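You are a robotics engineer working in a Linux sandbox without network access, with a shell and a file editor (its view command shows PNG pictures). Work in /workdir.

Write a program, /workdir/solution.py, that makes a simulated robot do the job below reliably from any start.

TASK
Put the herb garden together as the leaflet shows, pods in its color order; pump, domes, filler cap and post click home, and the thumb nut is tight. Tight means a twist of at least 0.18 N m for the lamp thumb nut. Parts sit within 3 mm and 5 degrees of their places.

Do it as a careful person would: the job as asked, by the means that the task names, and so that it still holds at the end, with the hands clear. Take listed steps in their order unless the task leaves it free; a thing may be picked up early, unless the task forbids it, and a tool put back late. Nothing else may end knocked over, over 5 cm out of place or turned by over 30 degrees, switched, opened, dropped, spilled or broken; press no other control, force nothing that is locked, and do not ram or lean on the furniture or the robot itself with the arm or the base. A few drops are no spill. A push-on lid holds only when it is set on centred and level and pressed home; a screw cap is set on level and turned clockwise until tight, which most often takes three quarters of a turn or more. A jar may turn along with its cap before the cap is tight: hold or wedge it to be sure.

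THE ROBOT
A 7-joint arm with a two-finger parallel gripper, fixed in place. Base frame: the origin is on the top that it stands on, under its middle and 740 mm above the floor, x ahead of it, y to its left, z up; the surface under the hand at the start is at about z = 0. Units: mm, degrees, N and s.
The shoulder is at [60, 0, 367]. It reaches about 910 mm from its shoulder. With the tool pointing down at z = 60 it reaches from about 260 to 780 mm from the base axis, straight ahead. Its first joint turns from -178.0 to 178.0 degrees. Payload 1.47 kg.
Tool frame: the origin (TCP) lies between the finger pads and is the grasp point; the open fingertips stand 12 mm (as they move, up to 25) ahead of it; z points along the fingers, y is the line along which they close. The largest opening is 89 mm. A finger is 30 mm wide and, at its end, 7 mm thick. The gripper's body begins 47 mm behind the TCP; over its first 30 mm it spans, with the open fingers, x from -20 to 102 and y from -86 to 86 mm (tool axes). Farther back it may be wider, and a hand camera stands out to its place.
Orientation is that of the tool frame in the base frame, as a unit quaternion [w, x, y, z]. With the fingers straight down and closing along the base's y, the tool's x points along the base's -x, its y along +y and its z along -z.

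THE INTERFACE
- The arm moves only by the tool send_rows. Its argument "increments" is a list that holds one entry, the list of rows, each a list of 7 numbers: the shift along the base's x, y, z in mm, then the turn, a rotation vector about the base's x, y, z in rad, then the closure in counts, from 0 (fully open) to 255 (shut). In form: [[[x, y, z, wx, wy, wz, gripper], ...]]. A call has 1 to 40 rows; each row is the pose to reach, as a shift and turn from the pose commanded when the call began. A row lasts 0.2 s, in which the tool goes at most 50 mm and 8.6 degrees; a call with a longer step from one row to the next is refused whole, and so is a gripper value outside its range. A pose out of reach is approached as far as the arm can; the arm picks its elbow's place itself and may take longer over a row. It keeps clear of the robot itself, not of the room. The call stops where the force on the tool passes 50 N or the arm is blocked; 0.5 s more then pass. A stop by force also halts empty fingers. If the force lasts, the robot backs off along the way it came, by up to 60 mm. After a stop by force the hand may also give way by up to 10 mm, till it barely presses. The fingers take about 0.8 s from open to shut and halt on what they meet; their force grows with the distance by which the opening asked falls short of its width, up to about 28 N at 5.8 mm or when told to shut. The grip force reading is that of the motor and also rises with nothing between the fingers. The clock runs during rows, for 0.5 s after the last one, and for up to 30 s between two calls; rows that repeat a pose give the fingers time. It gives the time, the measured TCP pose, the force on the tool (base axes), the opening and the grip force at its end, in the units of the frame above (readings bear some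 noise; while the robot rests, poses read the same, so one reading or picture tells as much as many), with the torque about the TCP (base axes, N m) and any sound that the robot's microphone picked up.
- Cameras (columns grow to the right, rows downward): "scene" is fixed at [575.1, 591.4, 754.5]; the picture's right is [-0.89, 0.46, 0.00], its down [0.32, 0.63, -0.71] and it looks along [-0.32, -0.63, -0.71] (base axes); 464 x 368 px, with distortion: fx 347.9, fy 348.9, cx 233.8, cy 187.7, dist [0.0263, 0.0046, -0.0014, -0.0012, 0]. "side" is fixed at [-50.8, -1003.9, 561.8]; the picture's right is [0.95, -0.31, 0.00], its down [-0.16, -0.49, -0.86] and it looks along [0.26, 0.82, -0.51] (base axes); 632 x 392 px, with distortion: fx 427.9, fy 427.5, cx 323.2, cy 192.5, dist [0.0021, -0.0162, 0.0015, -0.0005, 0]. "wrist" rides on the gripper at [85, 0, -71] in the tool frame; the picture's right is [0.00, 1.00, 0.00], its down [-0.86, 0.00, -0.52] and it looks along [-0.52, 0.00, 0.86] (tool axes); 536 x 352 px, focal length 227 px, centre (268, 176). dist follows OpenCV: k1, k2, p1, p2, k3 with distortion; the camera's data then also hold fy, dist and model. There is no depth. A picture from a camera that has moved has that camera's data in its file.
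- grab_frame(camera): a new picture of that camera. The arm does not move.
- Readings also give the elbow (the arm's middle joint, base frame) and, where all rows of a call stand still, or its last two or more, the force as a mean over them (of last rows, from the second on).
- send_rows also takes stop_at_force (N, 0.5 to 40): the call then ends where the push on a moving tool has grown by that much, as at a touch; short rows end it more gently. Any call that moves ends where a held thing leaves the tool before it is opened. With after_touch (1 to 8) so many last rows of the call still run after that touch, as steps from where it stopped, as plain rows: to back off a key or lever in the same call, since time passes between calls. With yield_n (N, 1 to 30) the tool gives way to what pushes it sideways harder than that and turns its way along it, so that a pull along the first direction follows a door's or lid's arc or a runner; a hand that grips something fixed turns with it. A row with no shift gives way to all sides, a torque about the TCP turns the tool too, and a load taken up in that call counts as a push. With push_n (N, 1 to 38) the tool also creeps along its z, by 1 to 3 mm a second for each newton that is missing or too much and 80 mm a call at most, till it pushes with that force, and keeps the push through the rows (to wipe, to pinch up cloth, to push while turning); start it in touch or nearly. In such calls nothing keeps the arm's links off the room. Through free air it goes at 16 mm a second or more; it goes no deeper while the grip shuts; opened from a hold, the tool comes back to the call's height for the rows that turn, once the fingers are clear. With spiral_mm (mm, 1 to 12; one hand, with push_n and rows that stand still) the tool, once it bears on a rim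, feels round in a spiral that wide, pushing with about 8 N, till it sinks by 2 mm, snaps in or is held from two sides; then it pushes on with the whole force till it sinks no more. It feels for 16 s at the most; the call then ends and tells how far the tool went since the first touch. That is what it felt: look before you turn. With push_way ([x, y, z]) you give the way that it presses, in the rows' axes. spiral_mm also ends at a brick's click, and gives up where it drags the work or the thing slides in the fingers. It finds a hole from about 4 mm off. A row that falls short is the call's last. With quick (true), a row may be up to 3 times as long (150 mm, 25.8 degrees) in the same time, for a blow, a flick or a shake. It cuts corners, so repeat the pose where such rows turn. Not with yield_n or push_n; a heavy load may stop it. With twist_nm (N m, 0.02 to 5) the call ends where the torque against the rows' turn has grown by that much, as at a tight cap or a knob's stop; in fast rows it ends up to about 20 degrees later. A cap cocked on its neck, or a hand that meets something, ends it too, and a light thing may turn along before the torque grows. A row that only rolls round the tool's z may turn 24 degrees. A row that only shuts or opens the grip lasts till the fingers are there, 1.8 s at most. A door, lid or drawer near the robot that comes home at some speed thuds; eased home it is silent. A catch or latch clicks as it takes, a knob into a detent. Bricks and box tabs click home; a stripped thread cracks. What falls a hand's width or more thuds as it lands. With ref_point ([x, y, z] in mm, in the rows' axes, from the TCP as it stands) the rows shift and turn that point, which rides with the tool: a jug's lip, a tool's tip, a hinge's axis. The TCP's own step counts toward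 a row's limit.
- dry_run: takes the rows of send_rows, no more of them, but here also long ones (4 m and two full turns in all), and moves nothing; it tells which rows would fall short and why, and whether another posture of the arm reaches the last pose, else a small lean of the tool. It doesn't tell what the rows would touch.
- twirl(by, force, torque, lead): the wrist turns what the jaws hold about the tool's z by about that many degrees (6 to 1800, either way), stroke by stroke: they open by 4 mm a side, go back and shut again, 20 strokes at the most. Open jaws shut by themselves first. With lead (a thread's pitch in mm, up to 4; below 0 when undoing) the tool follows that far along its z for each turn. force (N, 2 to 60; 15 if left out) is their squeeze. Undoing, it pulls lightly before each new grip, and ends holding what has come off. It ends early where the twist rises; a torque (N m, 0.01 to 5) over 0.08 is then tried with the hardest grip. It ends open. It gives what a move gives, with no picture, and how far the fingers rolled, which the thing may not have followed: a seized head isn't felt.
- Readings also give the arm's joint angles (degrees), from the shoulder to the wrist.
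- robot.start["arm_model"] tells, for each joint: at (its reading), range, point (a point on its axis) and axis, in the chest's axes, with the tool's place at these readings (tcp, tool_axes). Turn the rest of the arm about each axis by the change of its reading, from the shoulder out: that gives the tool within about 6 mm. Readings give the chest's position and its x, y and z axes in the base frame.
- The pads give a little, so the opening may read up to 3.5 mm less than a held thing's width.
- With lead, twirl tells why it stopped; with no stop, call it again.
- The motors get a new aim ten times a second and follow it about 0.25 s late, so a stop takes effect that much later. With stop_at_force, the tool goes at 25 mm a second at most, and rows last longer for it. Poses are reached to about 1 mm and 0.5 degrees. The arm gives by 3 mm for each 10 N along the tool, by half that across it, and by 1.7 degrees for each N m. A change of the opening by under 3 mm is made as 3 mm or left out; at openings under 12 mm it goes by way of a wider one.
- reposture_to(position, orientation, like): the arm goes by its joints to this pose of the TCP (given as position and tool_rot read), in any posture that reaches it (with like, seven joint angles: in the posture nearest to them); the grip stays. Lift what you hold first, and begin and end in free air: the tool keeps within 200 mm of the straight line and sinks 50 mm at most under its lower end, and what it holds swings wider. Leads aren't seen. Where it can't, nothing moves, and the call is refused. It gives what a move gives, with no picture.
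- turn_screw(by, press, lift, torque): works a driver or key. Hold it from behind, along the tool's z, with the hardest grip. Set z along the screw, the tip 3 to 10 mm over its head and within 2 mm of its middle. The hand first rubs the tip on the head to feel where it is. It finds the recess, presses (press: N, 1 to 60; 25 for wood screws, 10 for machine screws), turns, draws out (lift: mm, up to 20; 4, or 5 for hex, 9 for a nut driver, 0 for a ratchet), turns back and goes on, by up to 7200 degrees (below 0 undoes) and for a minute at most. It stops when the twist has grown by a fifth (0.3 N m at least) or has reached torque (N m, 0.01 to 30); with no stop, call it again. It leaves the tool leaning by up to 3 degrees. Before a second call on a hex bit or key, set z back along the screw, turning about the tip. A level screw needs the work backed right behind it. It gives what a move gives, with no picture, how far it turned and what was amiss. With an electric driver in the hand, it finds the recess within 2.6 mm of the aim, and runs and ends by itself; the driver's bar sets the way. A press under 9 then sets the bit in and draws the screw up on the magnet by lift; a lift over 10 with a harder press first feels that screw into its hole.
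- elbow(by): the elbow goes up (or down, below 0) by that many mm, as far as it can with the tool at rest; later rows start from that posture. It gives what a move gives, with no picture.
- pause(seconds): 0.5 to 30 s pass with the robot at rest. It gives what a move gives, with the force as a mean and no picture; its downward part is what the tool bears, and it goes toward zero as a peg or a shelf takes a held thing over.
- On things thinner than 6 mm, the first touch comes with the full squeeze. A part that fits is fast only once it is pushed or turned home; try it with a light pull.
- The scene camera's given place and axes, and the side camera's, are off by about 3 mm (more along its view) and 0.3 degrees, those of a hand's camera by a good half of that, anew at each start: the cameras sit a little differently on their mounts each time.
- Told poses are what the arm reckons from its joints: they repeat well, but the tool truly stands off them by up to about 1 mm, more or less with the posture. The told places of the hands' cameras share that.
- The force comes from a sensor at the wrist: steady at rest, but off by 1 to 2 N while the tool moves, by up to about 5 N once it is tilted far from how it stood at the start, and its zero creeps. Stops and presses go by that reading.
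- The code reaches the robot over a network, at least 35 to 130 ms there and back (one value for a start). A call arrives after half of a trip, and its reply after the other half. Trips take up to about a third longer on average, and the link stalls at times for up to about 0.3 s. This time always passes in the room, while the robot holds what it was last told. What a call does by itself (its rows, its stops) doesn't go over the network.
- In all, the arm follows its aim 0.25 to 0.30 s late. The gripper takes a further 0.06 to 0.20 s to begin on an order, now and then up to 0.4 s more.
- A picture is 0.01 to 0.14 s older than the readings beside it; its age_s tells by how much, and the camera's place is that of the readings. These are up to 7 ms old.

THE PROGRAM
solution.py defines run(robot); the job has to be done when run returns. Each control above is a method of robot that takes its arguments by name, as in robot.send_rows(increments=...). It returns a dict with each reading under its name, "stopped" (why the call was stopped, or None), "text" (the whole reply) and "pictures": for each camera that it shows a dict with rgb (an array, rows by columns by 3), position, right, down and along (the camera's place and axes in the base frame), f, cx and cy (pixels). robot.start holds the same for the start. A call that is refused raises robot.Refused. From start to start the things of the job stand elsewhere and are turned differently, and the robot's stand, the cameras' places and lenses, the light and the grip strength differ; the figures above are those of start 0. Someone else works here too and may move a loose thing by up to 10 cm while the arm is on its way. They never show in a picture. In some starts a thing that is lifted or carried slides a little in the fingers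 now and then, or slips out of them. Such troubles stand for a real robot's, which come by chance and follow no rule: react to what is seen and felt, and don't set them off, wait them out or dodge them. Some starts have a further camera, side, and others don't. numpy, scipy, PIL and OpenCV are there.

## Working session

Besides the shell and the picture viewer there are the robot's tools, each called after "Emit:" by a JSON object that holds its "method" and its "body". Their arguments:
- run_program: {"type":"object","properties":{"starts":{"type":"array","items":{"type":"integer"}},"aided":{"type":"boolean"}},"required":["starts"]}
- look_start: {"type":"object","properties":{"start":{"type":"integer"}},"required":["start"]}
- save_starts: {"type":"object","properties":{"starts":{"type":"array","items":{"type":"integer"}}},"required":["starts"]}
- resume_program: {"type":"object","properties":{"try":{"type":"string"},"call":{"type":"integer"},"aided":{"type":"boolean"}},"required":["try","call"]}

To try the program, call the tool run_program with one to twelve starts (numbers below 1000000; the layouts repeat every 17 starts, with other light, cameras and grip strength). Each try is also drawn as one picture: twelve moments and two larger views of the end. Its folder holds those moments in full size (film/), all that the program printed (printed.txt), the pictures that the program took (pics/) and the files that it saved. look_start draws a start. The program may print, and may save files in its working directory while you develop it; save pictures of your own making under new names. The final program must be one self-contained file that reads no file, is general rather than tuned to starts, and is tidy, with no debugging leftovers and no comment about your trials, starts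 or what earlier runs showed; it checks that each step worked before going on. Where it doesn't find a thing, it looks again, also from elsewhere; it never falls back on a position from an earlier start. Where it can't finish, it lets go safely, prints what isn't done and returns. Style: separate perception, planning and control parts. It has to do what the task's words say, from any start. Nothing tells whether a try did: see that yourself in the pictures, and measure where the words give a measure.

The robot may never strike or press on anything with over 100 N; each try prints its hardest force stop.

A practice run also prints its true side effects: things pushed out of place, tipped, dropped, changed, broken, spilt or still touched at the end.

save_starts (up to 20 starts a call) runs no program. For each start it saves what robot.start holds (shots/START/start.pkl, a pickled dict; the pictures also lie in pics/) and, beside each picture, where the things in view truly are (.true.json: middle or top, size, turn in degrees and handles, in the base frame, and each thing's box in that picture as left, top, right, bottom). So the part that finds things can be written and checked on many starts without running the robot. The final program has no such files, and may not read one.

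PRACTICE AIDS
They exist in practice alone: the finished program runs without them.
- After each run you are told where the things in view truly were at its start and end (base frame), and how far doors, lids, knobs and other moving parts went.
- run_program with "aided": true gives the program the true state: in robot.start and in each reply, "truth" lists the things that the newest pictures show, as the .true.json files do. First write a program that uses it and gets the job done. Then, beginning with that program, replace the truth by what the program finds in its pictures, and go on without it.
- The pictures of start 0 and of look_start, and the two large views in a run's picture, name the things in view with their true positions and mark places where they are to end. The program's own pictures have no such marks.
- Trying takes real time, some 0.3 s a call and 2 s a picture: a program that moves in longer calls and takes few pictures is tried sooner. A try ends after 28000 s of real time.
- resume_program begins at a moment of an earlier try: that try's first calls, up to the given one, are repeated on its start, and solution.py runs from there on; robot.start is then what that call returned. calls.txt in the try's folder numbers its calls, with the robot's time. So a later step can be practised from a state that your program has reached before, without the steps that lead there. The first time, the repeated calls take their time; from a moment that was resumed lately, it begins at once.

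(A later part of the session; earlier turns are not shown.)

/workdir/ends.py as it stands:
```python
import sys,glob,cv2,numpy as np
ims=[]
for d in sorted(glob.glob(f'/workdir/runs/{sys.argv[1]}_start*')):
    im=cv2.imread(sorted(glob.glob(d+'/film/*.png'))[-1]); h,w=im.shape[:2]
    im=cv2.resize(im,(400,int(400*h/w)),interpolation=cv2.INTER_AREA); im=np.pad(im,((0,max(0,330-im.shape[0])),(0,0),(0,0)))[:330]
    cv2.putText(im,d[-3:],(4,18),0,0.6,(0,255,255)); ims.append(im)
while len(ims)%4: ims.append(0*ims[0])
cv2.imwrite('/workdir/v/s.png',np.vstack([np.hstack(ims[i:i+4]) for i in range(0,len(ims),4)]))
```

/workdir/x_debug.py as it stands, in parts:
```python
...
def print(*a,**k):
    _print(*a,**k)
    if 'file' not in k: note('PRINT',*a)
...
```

Emit:
{"method": "run_program", "body": {"starts": [278,279,280,281,282,283,284,285], "aided": false}}

```text
start 278: the program ran to its end; ended at 1610 s after 878 calls; force stops 0; side effects: none; picture: runs/065_start278/film.png
truly, at the start (base frame, mm): herb garden tank middle [263.0, -174.0, 44.0], turned -92.0 degrees; planting deck middle [316.0, 77.0, 18.0], turned 2.0 degrees; grow basket middle [99.0, -266.0, 29.0], turned -121.0 degrees; basil seed pod middle [238.0, -588.0, 32.0], turned -40.0 degrees; grow basket middle [176.0, -498.0, 29.0], turned -116.0 degrees; chive seed pod middle [87.0, -353.0, 32.0], turned 95.0 degrees; grow basket middle [5.0, -627.0, 29.0], turned -113.0 degrees; dill seed pod middle [121.0, -585.0, 32.0], turned -60.0 degrees; grow basket middle [425.0, -586.0, 29.0], turned 104.0 degrees; thyme seed pod middle [237.0, -688.0, 32.0], turned 86.0 degrees; water gauge middle [410.0, -476.0, 57.0], turned -99.0 degrees; grow lamp middle [433.0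, -182.0, 12.0], turned -88.0 degrees; water pump middle [174.0, -407.0, 20.0], turned 171.0 degrees; grow dome middle [174.0, 204.0, 19.0], turned -78.0 degrees; grow dome middle [349.0, 248.0, 19.0], turned 77.0 degrees; grow dome middle [527.0, 105.0, 19.0], turned 46.0 degrees
truly, at the end (base frame, mm): herb garden tank middle [262.0, -173.0, 44.0], turned -92.0 degrees; planting deck middle [247.0, -172.0, 97.0], turned -92.0 degrees; grow basket middle [270.0, -137.0, 79.0], turned -7.0 degrees; basil seed pod middle [273.0, -65.0, 86.0], turned -16.0 degrees; grow basket middle [272.0, -64.0, 79.0], turned -77.0 degrees; chive seed pod middle [271.0, -138.0, 86.0], turned 154.0 degrees; grow basket middle [268.0, -208.0, 79.0], turned -98.0 degrees; dill seed pod middle [269.0, -208.0, 86.0], turned -46.0 degrees; grow basket middle [266.0, -281.0, 79.0], turned -123.0 degrees; thyme seed pod middle [266.0, -282.0, 86.0], turned -35.0 degrees; water gauge middle [215.0, -63.0, 81.0], turned -28.0 degrees; grow lamp middle [294.0, -174.0, 232.0], turned -93.0 degrees; water pump middle [241.0, -173.0, 31.0], turned -92.0 degrees; grow dome middle [266.0, -281.0, 114.0], turned -160.0 degrees; grow dome middle [272.0, -64.0, 114.0], turned 35.0 degrees; grow dome middle [270.0, -137.0, 114.0], turned -164.0 degrees
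deck: the deck does not go into the tank
basket 2: the part has left the fingers
post: the part has left the fingers
The herb garden is put together.

start 279: the program ran to its end; ended at 1393 s after 725 calls; force stops 0; side effects: none; picture: runs/065_start279/film.png
truly, at the start (base frame, mm): herb garden tank middle [287.0, -93.0, 44.0], turned -88.0 degrees; planting deck middle [240.0, 169.0, 18.0], turned -3.0 degrees; grow basket middle [247.0, -313.0, 29.0], turned -91.0 degrees; basil seed pod middle [144.0, -401.0, 32.0], turned 59.0 degrees; grow basket middle [208.0, -634.0, 29.0], turned 100.0 degrees; chive seed pod middle [481.0, -461.0, 32.0], turned -76.0 degrees; grow basket middle [117.0, -187.0, 29.0], turned -46.0 degrees; dill seed pod middle [381.0, -624.0, 32.0], turned 76.0 degrees; grow basket middle [412.0, -517.0, 29.0], turned -113.0 degrees; thyme seed pod middle [127.0, -282.0, 32.0], turned -117.0 degrees; water gauge middle [423.0, -380.0, 57.0], turned -79.0 degrees; grow lamp middle [446.0, -121.0, 12.0], turned -92.0 degrees; water pump middle [50.0, -409.0, 20.0], turned -119.0 degrees; grow dome middle [158.0, 322.0, 19.0], turned 104.0 degrees; grow dome middle [237.0, 354.0, 19.0], turned 74.0 degrees; grow dome middle [514.0, 243.0, 19.0], turned -127.0 degrees
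truly, at the end (base frame, mm): herb garden tank middle [286.0, -93.0, 44.0], turned -88.0 degrees; planting deck middle [270.0, -93.0, 97.0], turned -88.0 degrees; grow basket middle [289.0, 16.0, 79.0], turned -28.0 degrees; basil seed pod middle [290.0, 16.0, 86.0], turned 137.0 degrees; grow basket middle [295.0, -128.0, 79.0], turned -47.0 degrees; chive seed pod middle [292.0, -55.0, 86.0], turned -59.0 degrees; grow basket middle [297.0, -201.0, 79.0], turned 32.0 degrees; dill seed pod middle [296.0, -129.0, 86.0], turned -13.0 degrees; grow basket middle [292.0, -56.0, 79.0], turned -96.0 degrees; thyme seed pod middle [296.0, -200.0, 86.0], turned -160.0 degrees; water gauge middle [232.0, 14.0, 81.0], turned -18.0 degrees; grow lamp middle [318.0, -92.0, 232.0], turned -88.0 degrees; water pump middle [265.0, -94.0, 31.0], turned -88.0 degrees; grow dome middle [295.0, -128.0, 114.0], turned -16.0 degrees; grow dome middle [289.0, 16.0, 114.0], turned 17.0 degrees; grow dome middle [297.0, -201.0, 114.0], turned 175.0 degrees
dome 3: the part is not where it was
The herb garden is put together.

start 280: the program ran to its end; ended at 1198 s after 637 calls; force stops 0; side effects: none; picture: runs/065_start280/film.png
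truly, at the start (base frame, mm): herb garden tank middle [265.0, -230.0, 44.0], turned -96.0 degrees; planting deck middle [280.0, 41.0, 18.0], turned 0.0 degrees; grow basket middle [39.0, -564.0, 29.0], turned -96.0 degrees; basil seed pod middle [305.0, -720.0, 32.0], turned -167.0 degrees; grow basket middle [214.0, -597.0, 29.0], turned 121.0 degrees; chive seed pod middle [325.0, -470.0, 37.0], turned -90.0 degrees; grow basket middle [202.0, -481.0, 29.0], turned 11.0 degrees; dill seed pod middle [207.0, -784.0, 32.0], turned -170.0 degrees; grow basket middle [420.0, -722.0, 29.0], turned -141.0 degrees; thyme seed pod middle [430.0, -632.0, 32.0], turned -16.0 degrees; water gauge middle [406.0, -560.0, 57.0], turned -99.0 degrees; grow lamp middle [446.0, -260.0, 12.0], turned -90.0 degrees; water pump middle [121.0, -464.0, 20.0], turned -175.0 degrees; grow dome middle [431.0, 253.0, 19.0], turned -91.0 degrees; grow dome middle [500.0, 88.0, 19.0], turned 84.0 degrees; grow dome middle [494.0, 178.0, 19.0], turned 115.0 degrees
truly, at the end (base frame, mm): herb garden tank middle [265.0, -230.0, 44.0], turned -96.0 degrees; planting deck middle [250.0, -228.0, 97.0], turned -96.0 degrees; grow basket middle [276.0, -194.0, 79.0], turned -26.0 degrees; basil seed pod middle [283.0, -122.0, 86.0], turned 67.0 degrees; grow basket middle [268.0, -266.0, 79.0], turned 175.0 degrees; chive seed pod middle [275.0, -196.0, 86.0], turned 84.0 degrees; grow basket middle [284.0, -123.0, 79.0], turned 126.0 degrees; dill seed pod middle [269.0, -266.0, 86.0], turned 123.0 degrees; grow basket middle [260.0, -338.0, 79.0], turned -38.0 degrees; thyme seed pod middle [261.0, -337.0, 86.0], turned 143.0 degrees; water gauge middle [226.0, -117.0, 81.0], turned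 45.0 degrees; grow lamp middle [297.0, -232.0, 232.0], turned -97.0 degrees; water pump middle [244.0, -227.0, 31.0], turned -96.0 degrees; grow dome middle [284.0, -123.0, 114.0], turned 143.0 degrees; grow dome middle [276.0, -194.0, 114.0], turned -73.0 degrees; grow dome middle [268.0, -266.0, 114.0], turned 94.0 degrees
The herb garden is put together.

start 281: the program ran to its end; ended at 1314 s after 715 calls; force stops 0; side effects: none; picture: runs/065_start281/film.png
truly, at the start (base frame, mm): herb garden tank middle [48.0, -289.0, 44.0], turned 4.0 degrees; planting deck middle [302.0, -2.0, 18.0], turned -5.0 degrees; grow basket middle [5.0, -504.0, 29.0], turned -121.0 degrees; basil seed pod middle [170.0, -444.0, 32.0], turned -77.0 degrees; grow basket middle [126.0, -785.0, 29.0], turned 33.0 degrees; chive seed pod middle [396.0, -613.0, 32.0], turned 77.0 degrees; grow basket middle [318.0, -284.0, 29.0], turned -124.0 degrees; dill seed pod middle [276.0, -379.0, 32.0], turned 143.0 degrees; grow basket middle [148.0, -510.0, 29.0], turned -84.0 degrees; thyme seed pod middle [459.0, -621.0, 32.0], turned -5.0 degrees; water gauge middle [428.0, -517.0, 57.0], turned -96.0 degrees; grow lamp middle [442.0, -269.0, 12.0], turned -92.0 degrees; water pump middle [18.0, -620.0, 20.0], turned -67.0 degrees; grow dome middle [471.0, 167.0, 19.0], turned 56.0 degrees; grow dome middle [311.0, -179.0, 19.0], turned -29.0 degrees; grow dome middle [385.0, 121.0, 19.0], turned 93.0 degrees
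truly, at the end (base frame, mm): herb garden tank middle [47.0, -288.0, 44.0], turned 4.0 degrees; planting deck middle [48.0, -304.0, 97.0], turned 4.0 degrees; grow basket middle [10.0, -286.0, 79.0], turned 58.0 degrees; basil seed pod middle [-61.0, -291.0, 86.0], turned -164.0 degrees; grow basket middle [154.0, -275.0, 79.0], turned 142.0 degrees; chive seed pod middle [11.0, -287.0, 86.0], turned -9.0 degrees; grow basket middle [-62.0, -290.0, 79.0], turned -121.0 degrees; dill seed pod middle [82.0, -281.0, 86.0], turned 39.0 degrees; grow basket middle [81.0, -280.0, 79.0], turned -36.0 degrees; thyme seed pod middle [154.0, -275.0, 86.0], turned -121.0 degrees; water gauge middle [-58.0, -348.0, 81.0], turned -95.0 degrees; grow lamp middle [44.0, -257.0, 232.0], turned 3.0 degrees; water pump middle [49.0, -309.0, 31.0], turned -176.0 degrees; grow dome middle [-62.0, -290.0, 114.0], turned -41.0 degrees; grow dome middle [154.0, -275.0, 114.0], turned -146.0 degrees; grow dome middle [81.0, -280.0, 114.0], turned -132.0 degrees
basket 3: the jaws shut to 0 mm instead of 40 mm
The herb garden is put together.

start 282: the program ran to its end; ended at 1418 s after 772 calls; force stops 0; side effects: none; picture: runs/065_start282/film.png
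truly, at the start (base frame, mm): herb garden tank middle [182.0, -276.0, 44.0], turned 8.0 degrees; planting deck middle [302.0, 8.0, 18.0], turned 2.0 degrees; grow basket middle [191.0, -455.0, 29.0], turned 7.0 degrees; basil seed pod middle [251.0, -662.0, 32.0], turned 103.0 degrees; grow basket middle [544.0, -528.0, 29.0], turned 30.0 degrees; chive seed pod middle [192.0, -689.0, 32.0], turned 130.0 degrees; grow basket middle [186.0, -590.0, 29.0], turned 6.0 degrees; dill seed pod middle [381.0, -745.0, 32.0], turned -32.0 degrees; grow basket middle [-16.0, -572.0, 29.0], turned 151.0 degrees; thyme seed pod middle [255.0, -499.0, 32.0], turned 27.0 degrees; water gauge middle [412.0, -519.0, 57.0], turned -79.0 degrees; grow lamp middle [427.0, -259.0, 12.0], turned -94.0 degrees; water pump middle [101.0, -492.0, 20.0], turned 81.0 degrees; grow dome middle [232.0, 214.0, 19.0], turned -45.0 degrees; grow dome middle [195.0, -124.0, 19.0], turned 100.0 degrees; grow dome middle [322.0, 143.0, 19.0], turned 29.0 degrees
truly, at the end (base frame, mm): herb garden tank middle [182.0, -276.0, 44.0], turned 8.0 degrees; planting deck middle [184.0, -292.0, 97.0], turned 8.0 degrees; grow basket middle [74.0, -285.0, 79.0], turned -45.0 degrees; basil seed pod middle [73.0, -285.0, 86.0], turned 141.0 degrees; grow basket middle [288.0, -257.0, 79.0], turned -37.0 degrees; chive seed pod middle [146.0, -276.0, 86.0], turned -58.0 degrees; grow basket middle [218.0, -266.0, 79.0], turned 58.0 degrees; dill seed pod middle [217.0, -266.0, 86.0], turned -39.0 degrees; grow basket middle [146.0, -275.0, 79.0], turned 9.0 degrees; thyme seed pod middle [289.0, -257.0, 86.0], turned -39.0 degrees; water gauge middle [81.0, -341.0, 81.0], turned -76.0 degrees;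 grow lamp middle [178.0, -244.0, 232.0], turned 8.0 degrees; water pump middle [185.0, -296.0, 31.0], turned 8.0 degrees; grow dome middle [218.0, -266.0, 114.0], turned 143.0 degrees; grow dome middle [288.0, -257.0, 114.0], turned 63.0 degrees; grow dome middle [146.0, -275.0, 114.0], turned 23.0 degrees
lamp: a straight move fell short (None)
lamp: a straight move fell short (None)
thumb nut: a straight move fell short (stopped in row 4: the arm was blocked (arm near the robot's body); the commanded pose is now the measured one)
The herb garden is put together.

start 283: the program ran to its end; ended at 1310 s after 739 calls; force stops 0; side effects: none; picture: runs/065_start283/film.png
truly, at the start (base frame, mm): herb garden tank middle [327.0, 64.0, 44.0], turned -46.0 degrees; planting deck middle [176.0, 256.0, 18.0], turned 46.0 degrees; grow basket middle [406.0, -166.0, 29.0], turned 99.0 degrees; basil seed pod middle [558.0, -258.0, 32.0], turned -74.0 degrees; grow basket middle [750.0, -330.0, 29.0], turned -139.0 degrees; chive seed pod middle [619.0, -357.0, 32.0], turned 105.0 degrees; grow basket middle [748.0, 53.0, 29.0], turned 110.0 degrees; dill seed pod middle [452.0, -233.0, 32.0], turned 65.0 degrees; grow basket middle [695.0, -265.0, 29.0], turned -72.0 degrees; thyme seed pod middle [592.0, 52.0, 32.0], turned -41.0 degrees; water gauge middle [670.0, -65.0, 57.0], turned -43.0 degrees; grow lamp middle [463.0, 159.0, 12.0], turned -43.0 degrees; water pump middle [512.0, -209.0, 20.0], turned -40.0 degrees; grow dome middle [144.0, 380.0, 19.0], turned -47.0 degrees; grow dome middle [303.0, 454.0, 19.0], turned 139.0 degrees; grow dome middle [22.0, 303.0, 19.0], turned -170.0 degrees
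truly, at the end (base frame, mm): herb garden tank middle [327.0, 65.0, 44.0], turned -46.0 degrees; planting deck middle [316.0, 54.0, 97.0], turned -46.0 degrees; grow basket middle [258.0, 147.0, 79.0], turned -156.0 degrees; basil seed pod middle [257.0, 147.0, 86.0], turned 121.0 degrees; grow basket middle [406.0, -9.0, 79.0], turned 161.0 degrees; chive seed pod middle [308.0, 95.0, 86.0], turned 74.0 degrees; grow basket middle [357.0, 44.0, 79.0], turned -11.0 degrees; dill seed pod middle [357.0, 43.0, 86.0], turned -56.0 degrees; grow basket middle [307.0, 95.0, 79.0], turned -133.0 degrees; thyme seed pod middle [405.0, -9.0, 86.0], turned 94.0 degrees; water gauge middle [215.0, 107.0, 81.0], turned 74.0 degrees; grow lamp middle [348.0, 88.0, 232.0], turned -49.0 degrees; water pump middle [311.0, 50.0, 31.0], turned -46.0 degrees; grow dome middle [258.0, 147.0, 114.0], turned -79.0 degrees; grow dome middle [406.0, -9.0, 114.0], turned 112.0 degrees; grow dome middle [307.0, 95.0, 114.0], turned -57.0 degrees
The herb garden is put together.

start 284: the program ran to its end; ended at 1358 s after 721 calls; force stops 0; side effects: none; picture: runs/065_start284/film.png
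truly, at the start (base frame, mm): herb garden tank middle [264.0, -197.0, 44.0], turned -81.0 degrees; planting deck middle [315.0, 65.0, 18.0], turned 0.0 degrees; grow basket middle [172.0, -507.0, 29.0], turned 177.0 degrees; basil seed pod middle [121.0, -253.0, 32.0], turned 21.0 degrees; grow basket middle [541.0, -539.0, 29.0], turned -27.0 degrees; chive seed pod middle [316.0, -691.0, 32.0], turned 52.0 degrees; grow basket middle [87.0, -502.0, 29.0], turned 60.0 degrees; dill seed pod middle [201.0, -602.0, 32.0], turned -1.0 degrees; grow basket middle [469.0, -627.0, 29.0], turned 95.0 degrees; thyme seed pod middle [230.0, -530.0, 32.0], turned 179.0 degrees; water gauge middle [398.0, -533.0, 57.0], turned -90.0 degrees; grow lamp middle [440.0, -182.0, 12.0], turned -87.0 degrees; water pump middle [208.0, -424.0, 20.0], turned 124.0 degrees; grow dome middle [470.0, 218.0, 19.0], turned 77.0 degrees; grow dome middle [234.0, 275.0, 19.0], turned -144.0 degrees; grow dome middle [396.0, 182.0, 19.0], turned -76.0 degrees
truly, at the end (base frame, mm): herb garden tank middle [264.0, -196.0, 44.0], turned -81.0 degrees; planting deck middle [248.0, -199.0, 97.0], turned -81.0 degrees; grow basket middle [264.0, -160.0, 79.0], turned 9.0 degrees; basil seed pod middle [255.0, -89.0, 86.0], turned 76.0 degrees; grow basket middle [276.0, -231.0, 79.0], turned -167.0 degrees; chive seed pod middle [263.0, -159.0, 86.0], turned -56.0 degrees; grow basket middle [254.0, -89.0, 79.0], turned 114.0 degrees; dill seed pod middle [277.0, -231.0, 86.0], turned -142.0 degrees; grow basket middle [288.0, -302.0, 79.0], turned 178.0 degrees; thyme seed pod middle [288.0, -302.0, 86.0], turned 172.0 degrees; water gauge middle [196.0, -98.0, 81.0], turned 36.0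 degrees; grow lamp middle [295.0, -191.0, 232.0], turned -82.0 degrees; water pump middle [243.0, -200.0, 31.0], turned -81.0 degrees; grow dome middle [254.0, -89.0, 114.0], turned 27.0 degrees; grow dome middle [276.0, -231.0, 114.0], turned 60.0 degrees; grow dome middle [264.0, -160.0, 114.0], turned 175.0 degrees
The herb garden is put together.

start 285: the program ran to its end; ended at 1304 s after 689 calls; force stops 0; side effects: none; picture: runs/065_start285/film.png
truly, at the start (base frame, mm): herb garden tank middle [135.0, -247.0, 44.0], turned -170.0 degrees; planting deck middle [327.0, 87.0, 18.0], turned -1.0 degrees; grow basket middle [195.0, -501.0, 29.0], turned 179.0 degrees; basil seed pod middle [43.0, -398.0, 32.0], turned -16.0 degrees; grow basket middle [561.0, -459.0, 29.0], turned 172.0 degrees; chive seed pod middle [280.0, -711.0, 32.0], turned -174.0 degrees; grow basket middle [163.0, -588.0, 29.0], turned -120.0 degrees; dill seed pod middle [490.0, -538.0, 32.0], turned -12.0 degrees; grow basket middle [248.0, -651.0, 29.0], turned -84.0 degrees; thyme seed pod middle [53.0, -702.0, 32.0], turned -180.0 degrees; water gauge middle [413.0, -509.0, 57.0], turned -83.0 degrees; grow lamp middle [399.0, -239.0, 12.0], turned -92.0 degrees; water pump middle [177.0, -413.0, 20.0], turned 65.0 degrees; grow dome middle [391.0, -57.0, 19.0], turned -103.0 degrees; grow dome middle [236.0, 287.0, 19.0], turned 34.0 degrees; grow dome middle [340.0, 228.0, 19.0], turned 159.0 degrees
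truly, at the end (base frame, mm): herb garden tank middle [135.0, -247.0, 44.0], turned -169.0 degrees; planting deck middle [132.0, -231.0, 97.0], turned -169.0 degrees; grow basket middle [243.0, -234.0, 79.0], turned 99.0 degrees; basil seed pod middle [242.0, -235.0, 86.0], turned 174.0 degrees; grow basket middle [29.0, -273.0, 79.0], turned -103.0 degrees; chive seed pod middle [173.0, -245.0, 86.0], turned 77.0 degrees; grow basket middle [173.0, -246.0, 79.0], turned -35.0 degrees; dill seed pod middle [100.0, -257.0, 86.0], turned 1.0 degrees; grow basket middle [100.0, -258.0, 79.0], turned -41.0 degrees; thyme seed pod middle [28.0, -274.0, 86.0], turned -65.0 degrees; water gauge middle [232.0, -177.0, 81.0], turned -62.0 degrees; grow lamp middle [141.0, -279.0, 232.0], turned -170.0 degrees; water pump middle [131.0, -227.0, 31.0], turned 11.0 degrees; grow dome middle [29.0, -273.0, 114.0], turned -153.0 degrees; grow dome middle [100.0, -258.0, 114.0], turned -30.0 degrees; grow dome middle [173.0, -246.0, 114.0], turned 124.0 degrees
The herb garden is put together.
```

```bash
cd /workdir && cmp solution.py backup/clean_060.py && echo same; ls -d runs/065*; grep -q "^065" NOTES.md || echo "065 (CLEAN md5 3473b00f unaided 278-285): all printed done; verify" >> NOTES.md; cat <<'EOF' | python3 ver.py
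278|262 -173 -92|247 -172 97 -92|270 -137 79 272 -64 79 268 -208 79 266 -281 79|273 -65 86 271 -138 86 269 -208 86 266 -282 86|215 -63 81|294 -174 232 -93|241 -173 31 -92|266 -281 114 272 -64 114 270 -137 114
279|286 -93 -88|270 -93 97 -88|289 16 79 295 -128 79 297 -201 79 292 -56 79|290 16 86 292 -55 86 296 -129 86 296 -200 86|232 14 81|318 -92 232 -88|265 -94 31 -88|295 -128 114 289 16 114 297 -201 114
280|265 -230 -96|250 -228 97 -96|276 -194 79 268 -266 79 284 -123 79 260 -338 79|283 -122 86 275 -196 86 269 -266 86 261 -337 86|226 -117 81|297 -232 232 -97|244 -227 31 -96|284 -123 114 276 -194 114 268 -266 114
281|47 -288 4|48 -304 97 4|10 -286 79 154 -275 79 -62 -290 79 81 -280 79|-61 -291 86 11 -287 86 82 -281 86 154 -275 86|-58 -348 81|44 -257 232 3|49 -309 31 -176|-62 -290 114 154 -275 114 81 -280 114
282|182 -276 8|184 -292 97 8|74 -285 79 288 -257 79 218 -266 79 146 -275 79|73 -285 86 146 -276 86 217 -266 86 289 -257 86|81 -341 81|178 -244 232 8|185 -296 31 8|218 -266 114 288 -257 114 146 -275 114
283|327 65 -46|316 54 97 -46|258 147 79 406 -9 79 357 44 79 307 95 79|257 147 86 308 95 86 357 43 86 405 -9 86|215 107 81|348 88 232 -49|311 50 31 -46|258 147 114 406 -9 114 307 95 114
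284|264 -196 -81|248 -199 97 -81|264 -160 79 276 -231 79 254 -89 79 288 -302 79|255 -89 86 263 -159 86 277 -231 86 288 -302 86|196 -98 81|295 -191 232 -82|243 -200 31 -81|254 -89 114 276 -231 114 264 -160 114
285|135 -247 -169|132 -231 97 -169|243 -234 79 29 -273 79 173 -246 79 100 -258 79|242 -235 86 173 -245 86 100 -257 86 28 -274 86|232 -177 81|141 -279 232 -170|131 -227 31 11|29 -273 114 100 -258 114 173 -246 114
EOF
rm -f v/s.png; python3 ends.py 065; ls -la v/s.png
```

```text
same
runs/065_start278
runs/065_start279
runs/065_start280
runs/065_start281
runs/065_start282
runs/065_start283
runs/065_start284
runs/065_start285
278 deck 1.1 gauge 0.3 lamp 0.5 pump 0.7 basket 1.8 pod 2.6 dome 1.8 deg 0.0 1.0 0.0
279 deck 0.6 gauge 1.1 lamp 0.5 pump 0.3 basket 1.9 pod 2.8 dome 1.9 deg 0.0 0.0 0.0
280 deck 1.0 gauge 0.5 lamp 1.5 pump 0.8 basket 1.8 pod 1.8 dome 1.8 deg 0.0 1.0 0.0
281 deck 0.1 gauge 1.8 lamp 0.9 pump 0.5 basket 1.6 pod 2.5 dome 1.6 deg 0.0 1.0 0.0
282 deck 0.3 gauge 1.3 lamp 0.9 pump 0.8 basket 2.0 pod 2.2 dome 2.0 deg 0.0 0.0 0.0
283 deck 0.5 gauge 0.4 lamp 2.0 pump 1.0 basket 1.7 pod 1.7 dome 1.7 deg 0.0 3.0 0.0
284 deck 0.5 gauge 1.0 lamp 0.1 pump 0.8 basket 1.2 pod 2.1 dome 1.1 deg 0.0 1.0 0.0
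285 deck 0.3 gauge 1.0 lamp 1.1 pump 0.6 basket 1.9 pod 2.9 dome 1.9 deg 0.0 1.0 0.0
-rw-r--r-- 1 agent agent 1010085 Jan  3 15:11 v/s.png
```

View /workdir/v/s.png

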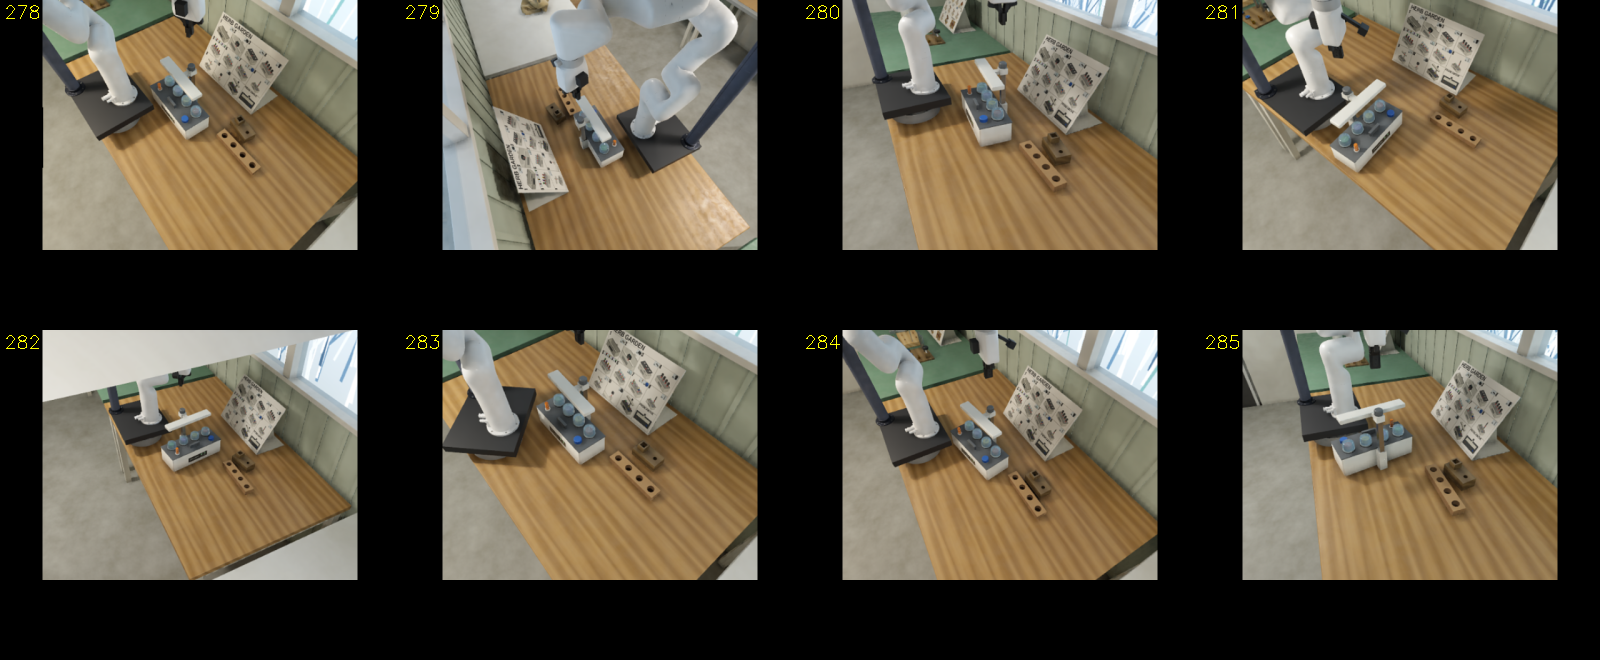

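View /workdir/runs/065_start282/film.png

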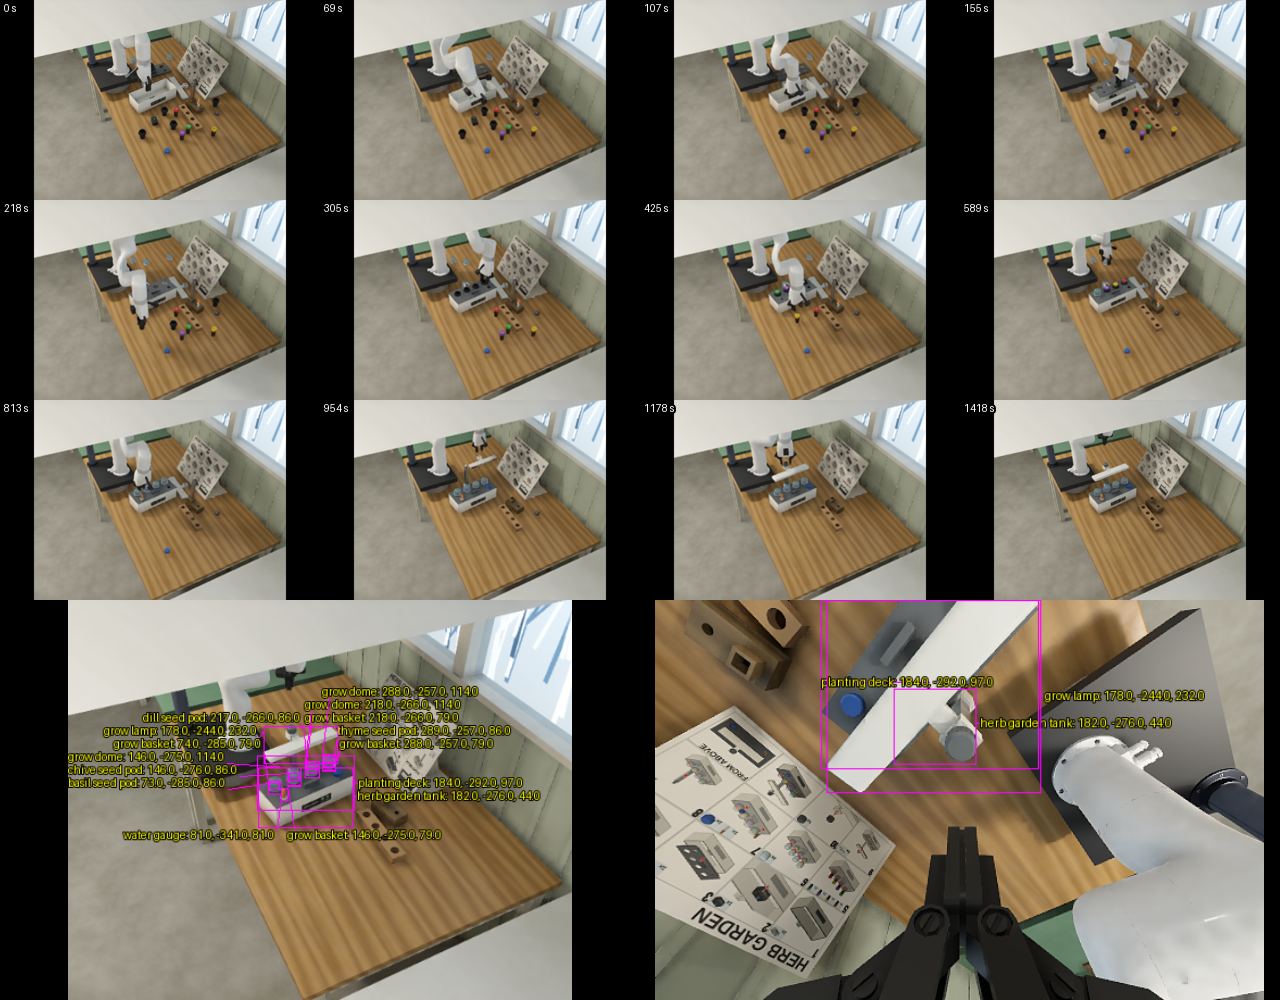

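```bash
cd /workdir; for f in runs/0[4-6]*/printed.txt; do s=$(echo $f | sed 's/.*start\([0-9]*\).*/\1/'); if grep -q "fell short\|blocked" $f || [ $((s%17)) = 10 ]; then echo "$f (layout $((s%17))): $(cut -c1-90 $f | tr '\n' ';')"; fi; done; python3 lint.py; grep -n -i "run [0-9]\|start [0-9]\|trial\|debug\|TODO\|layout\|open(\|pickle\|truth" solution.py; python3 -c "import ast;ast.parse(open('solution.py').read());print('parses')"; cmp solution.py runs/065_start285/solution.py && echo "identical to the file that was run"
```

```text
runs/044_start214/printed.txt (layout 10): yellow pod: the part has left the fingers;thumb nut: the way out was blocked (stopped in row 1: the arm was blocked (arm near the ro;The herb garden is put together.;
runs/048_start230/printed.txt (layout 9): thumb nut: the arm fell short of its way (the arm was blocked (arm near the robot's body);;thumb nut: the part is not in its seat;thumb nut: no part for it can be found and reached;thumb nut: no part for it can be found and reached;thumb nut: no part for it can be found and reached;thumb nut: no part for it can be found and reached;thumb nut: no part for it can be found and reached;thumb nut: no part for it can be found and reached;thumb nut: no part for it can be found and reached;thumb nut: no part for it can be found and reached;thumb nut: no part for it can be found and reached;thumb nut: no part for it can be found and reached;Not done: thumb nut.;
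runs/050_start231/printed.txt (layout 10): thumb nut: the nut does not go onto the stud;The herb garden is put together.;
runs/055_start248/printed.txt (layout 10): The herb garden is put together.;
runs/059_start265/printed.txt (layout 10): The herb garden is put together.;
runs/065_start282/printed.txt (layout 10): lamp: a straight move fell short (None);lamp: a straight move fell short (None);thumb nut: a straight move fell short (stopped in row 4: the arm was blocked (arm near the;The herb garden is put together.;
unused run 3007
unused local to_open {'step'}
attrs never read set()
long []
no doc ['__init__', '__init__', '__init__', '__init__', '__init__', '__init__', '_read']
['def to_open(scene, part, step, bound):']
2224:def to_open(scene, part, step, bound):
parses
identical to the file that was run
```

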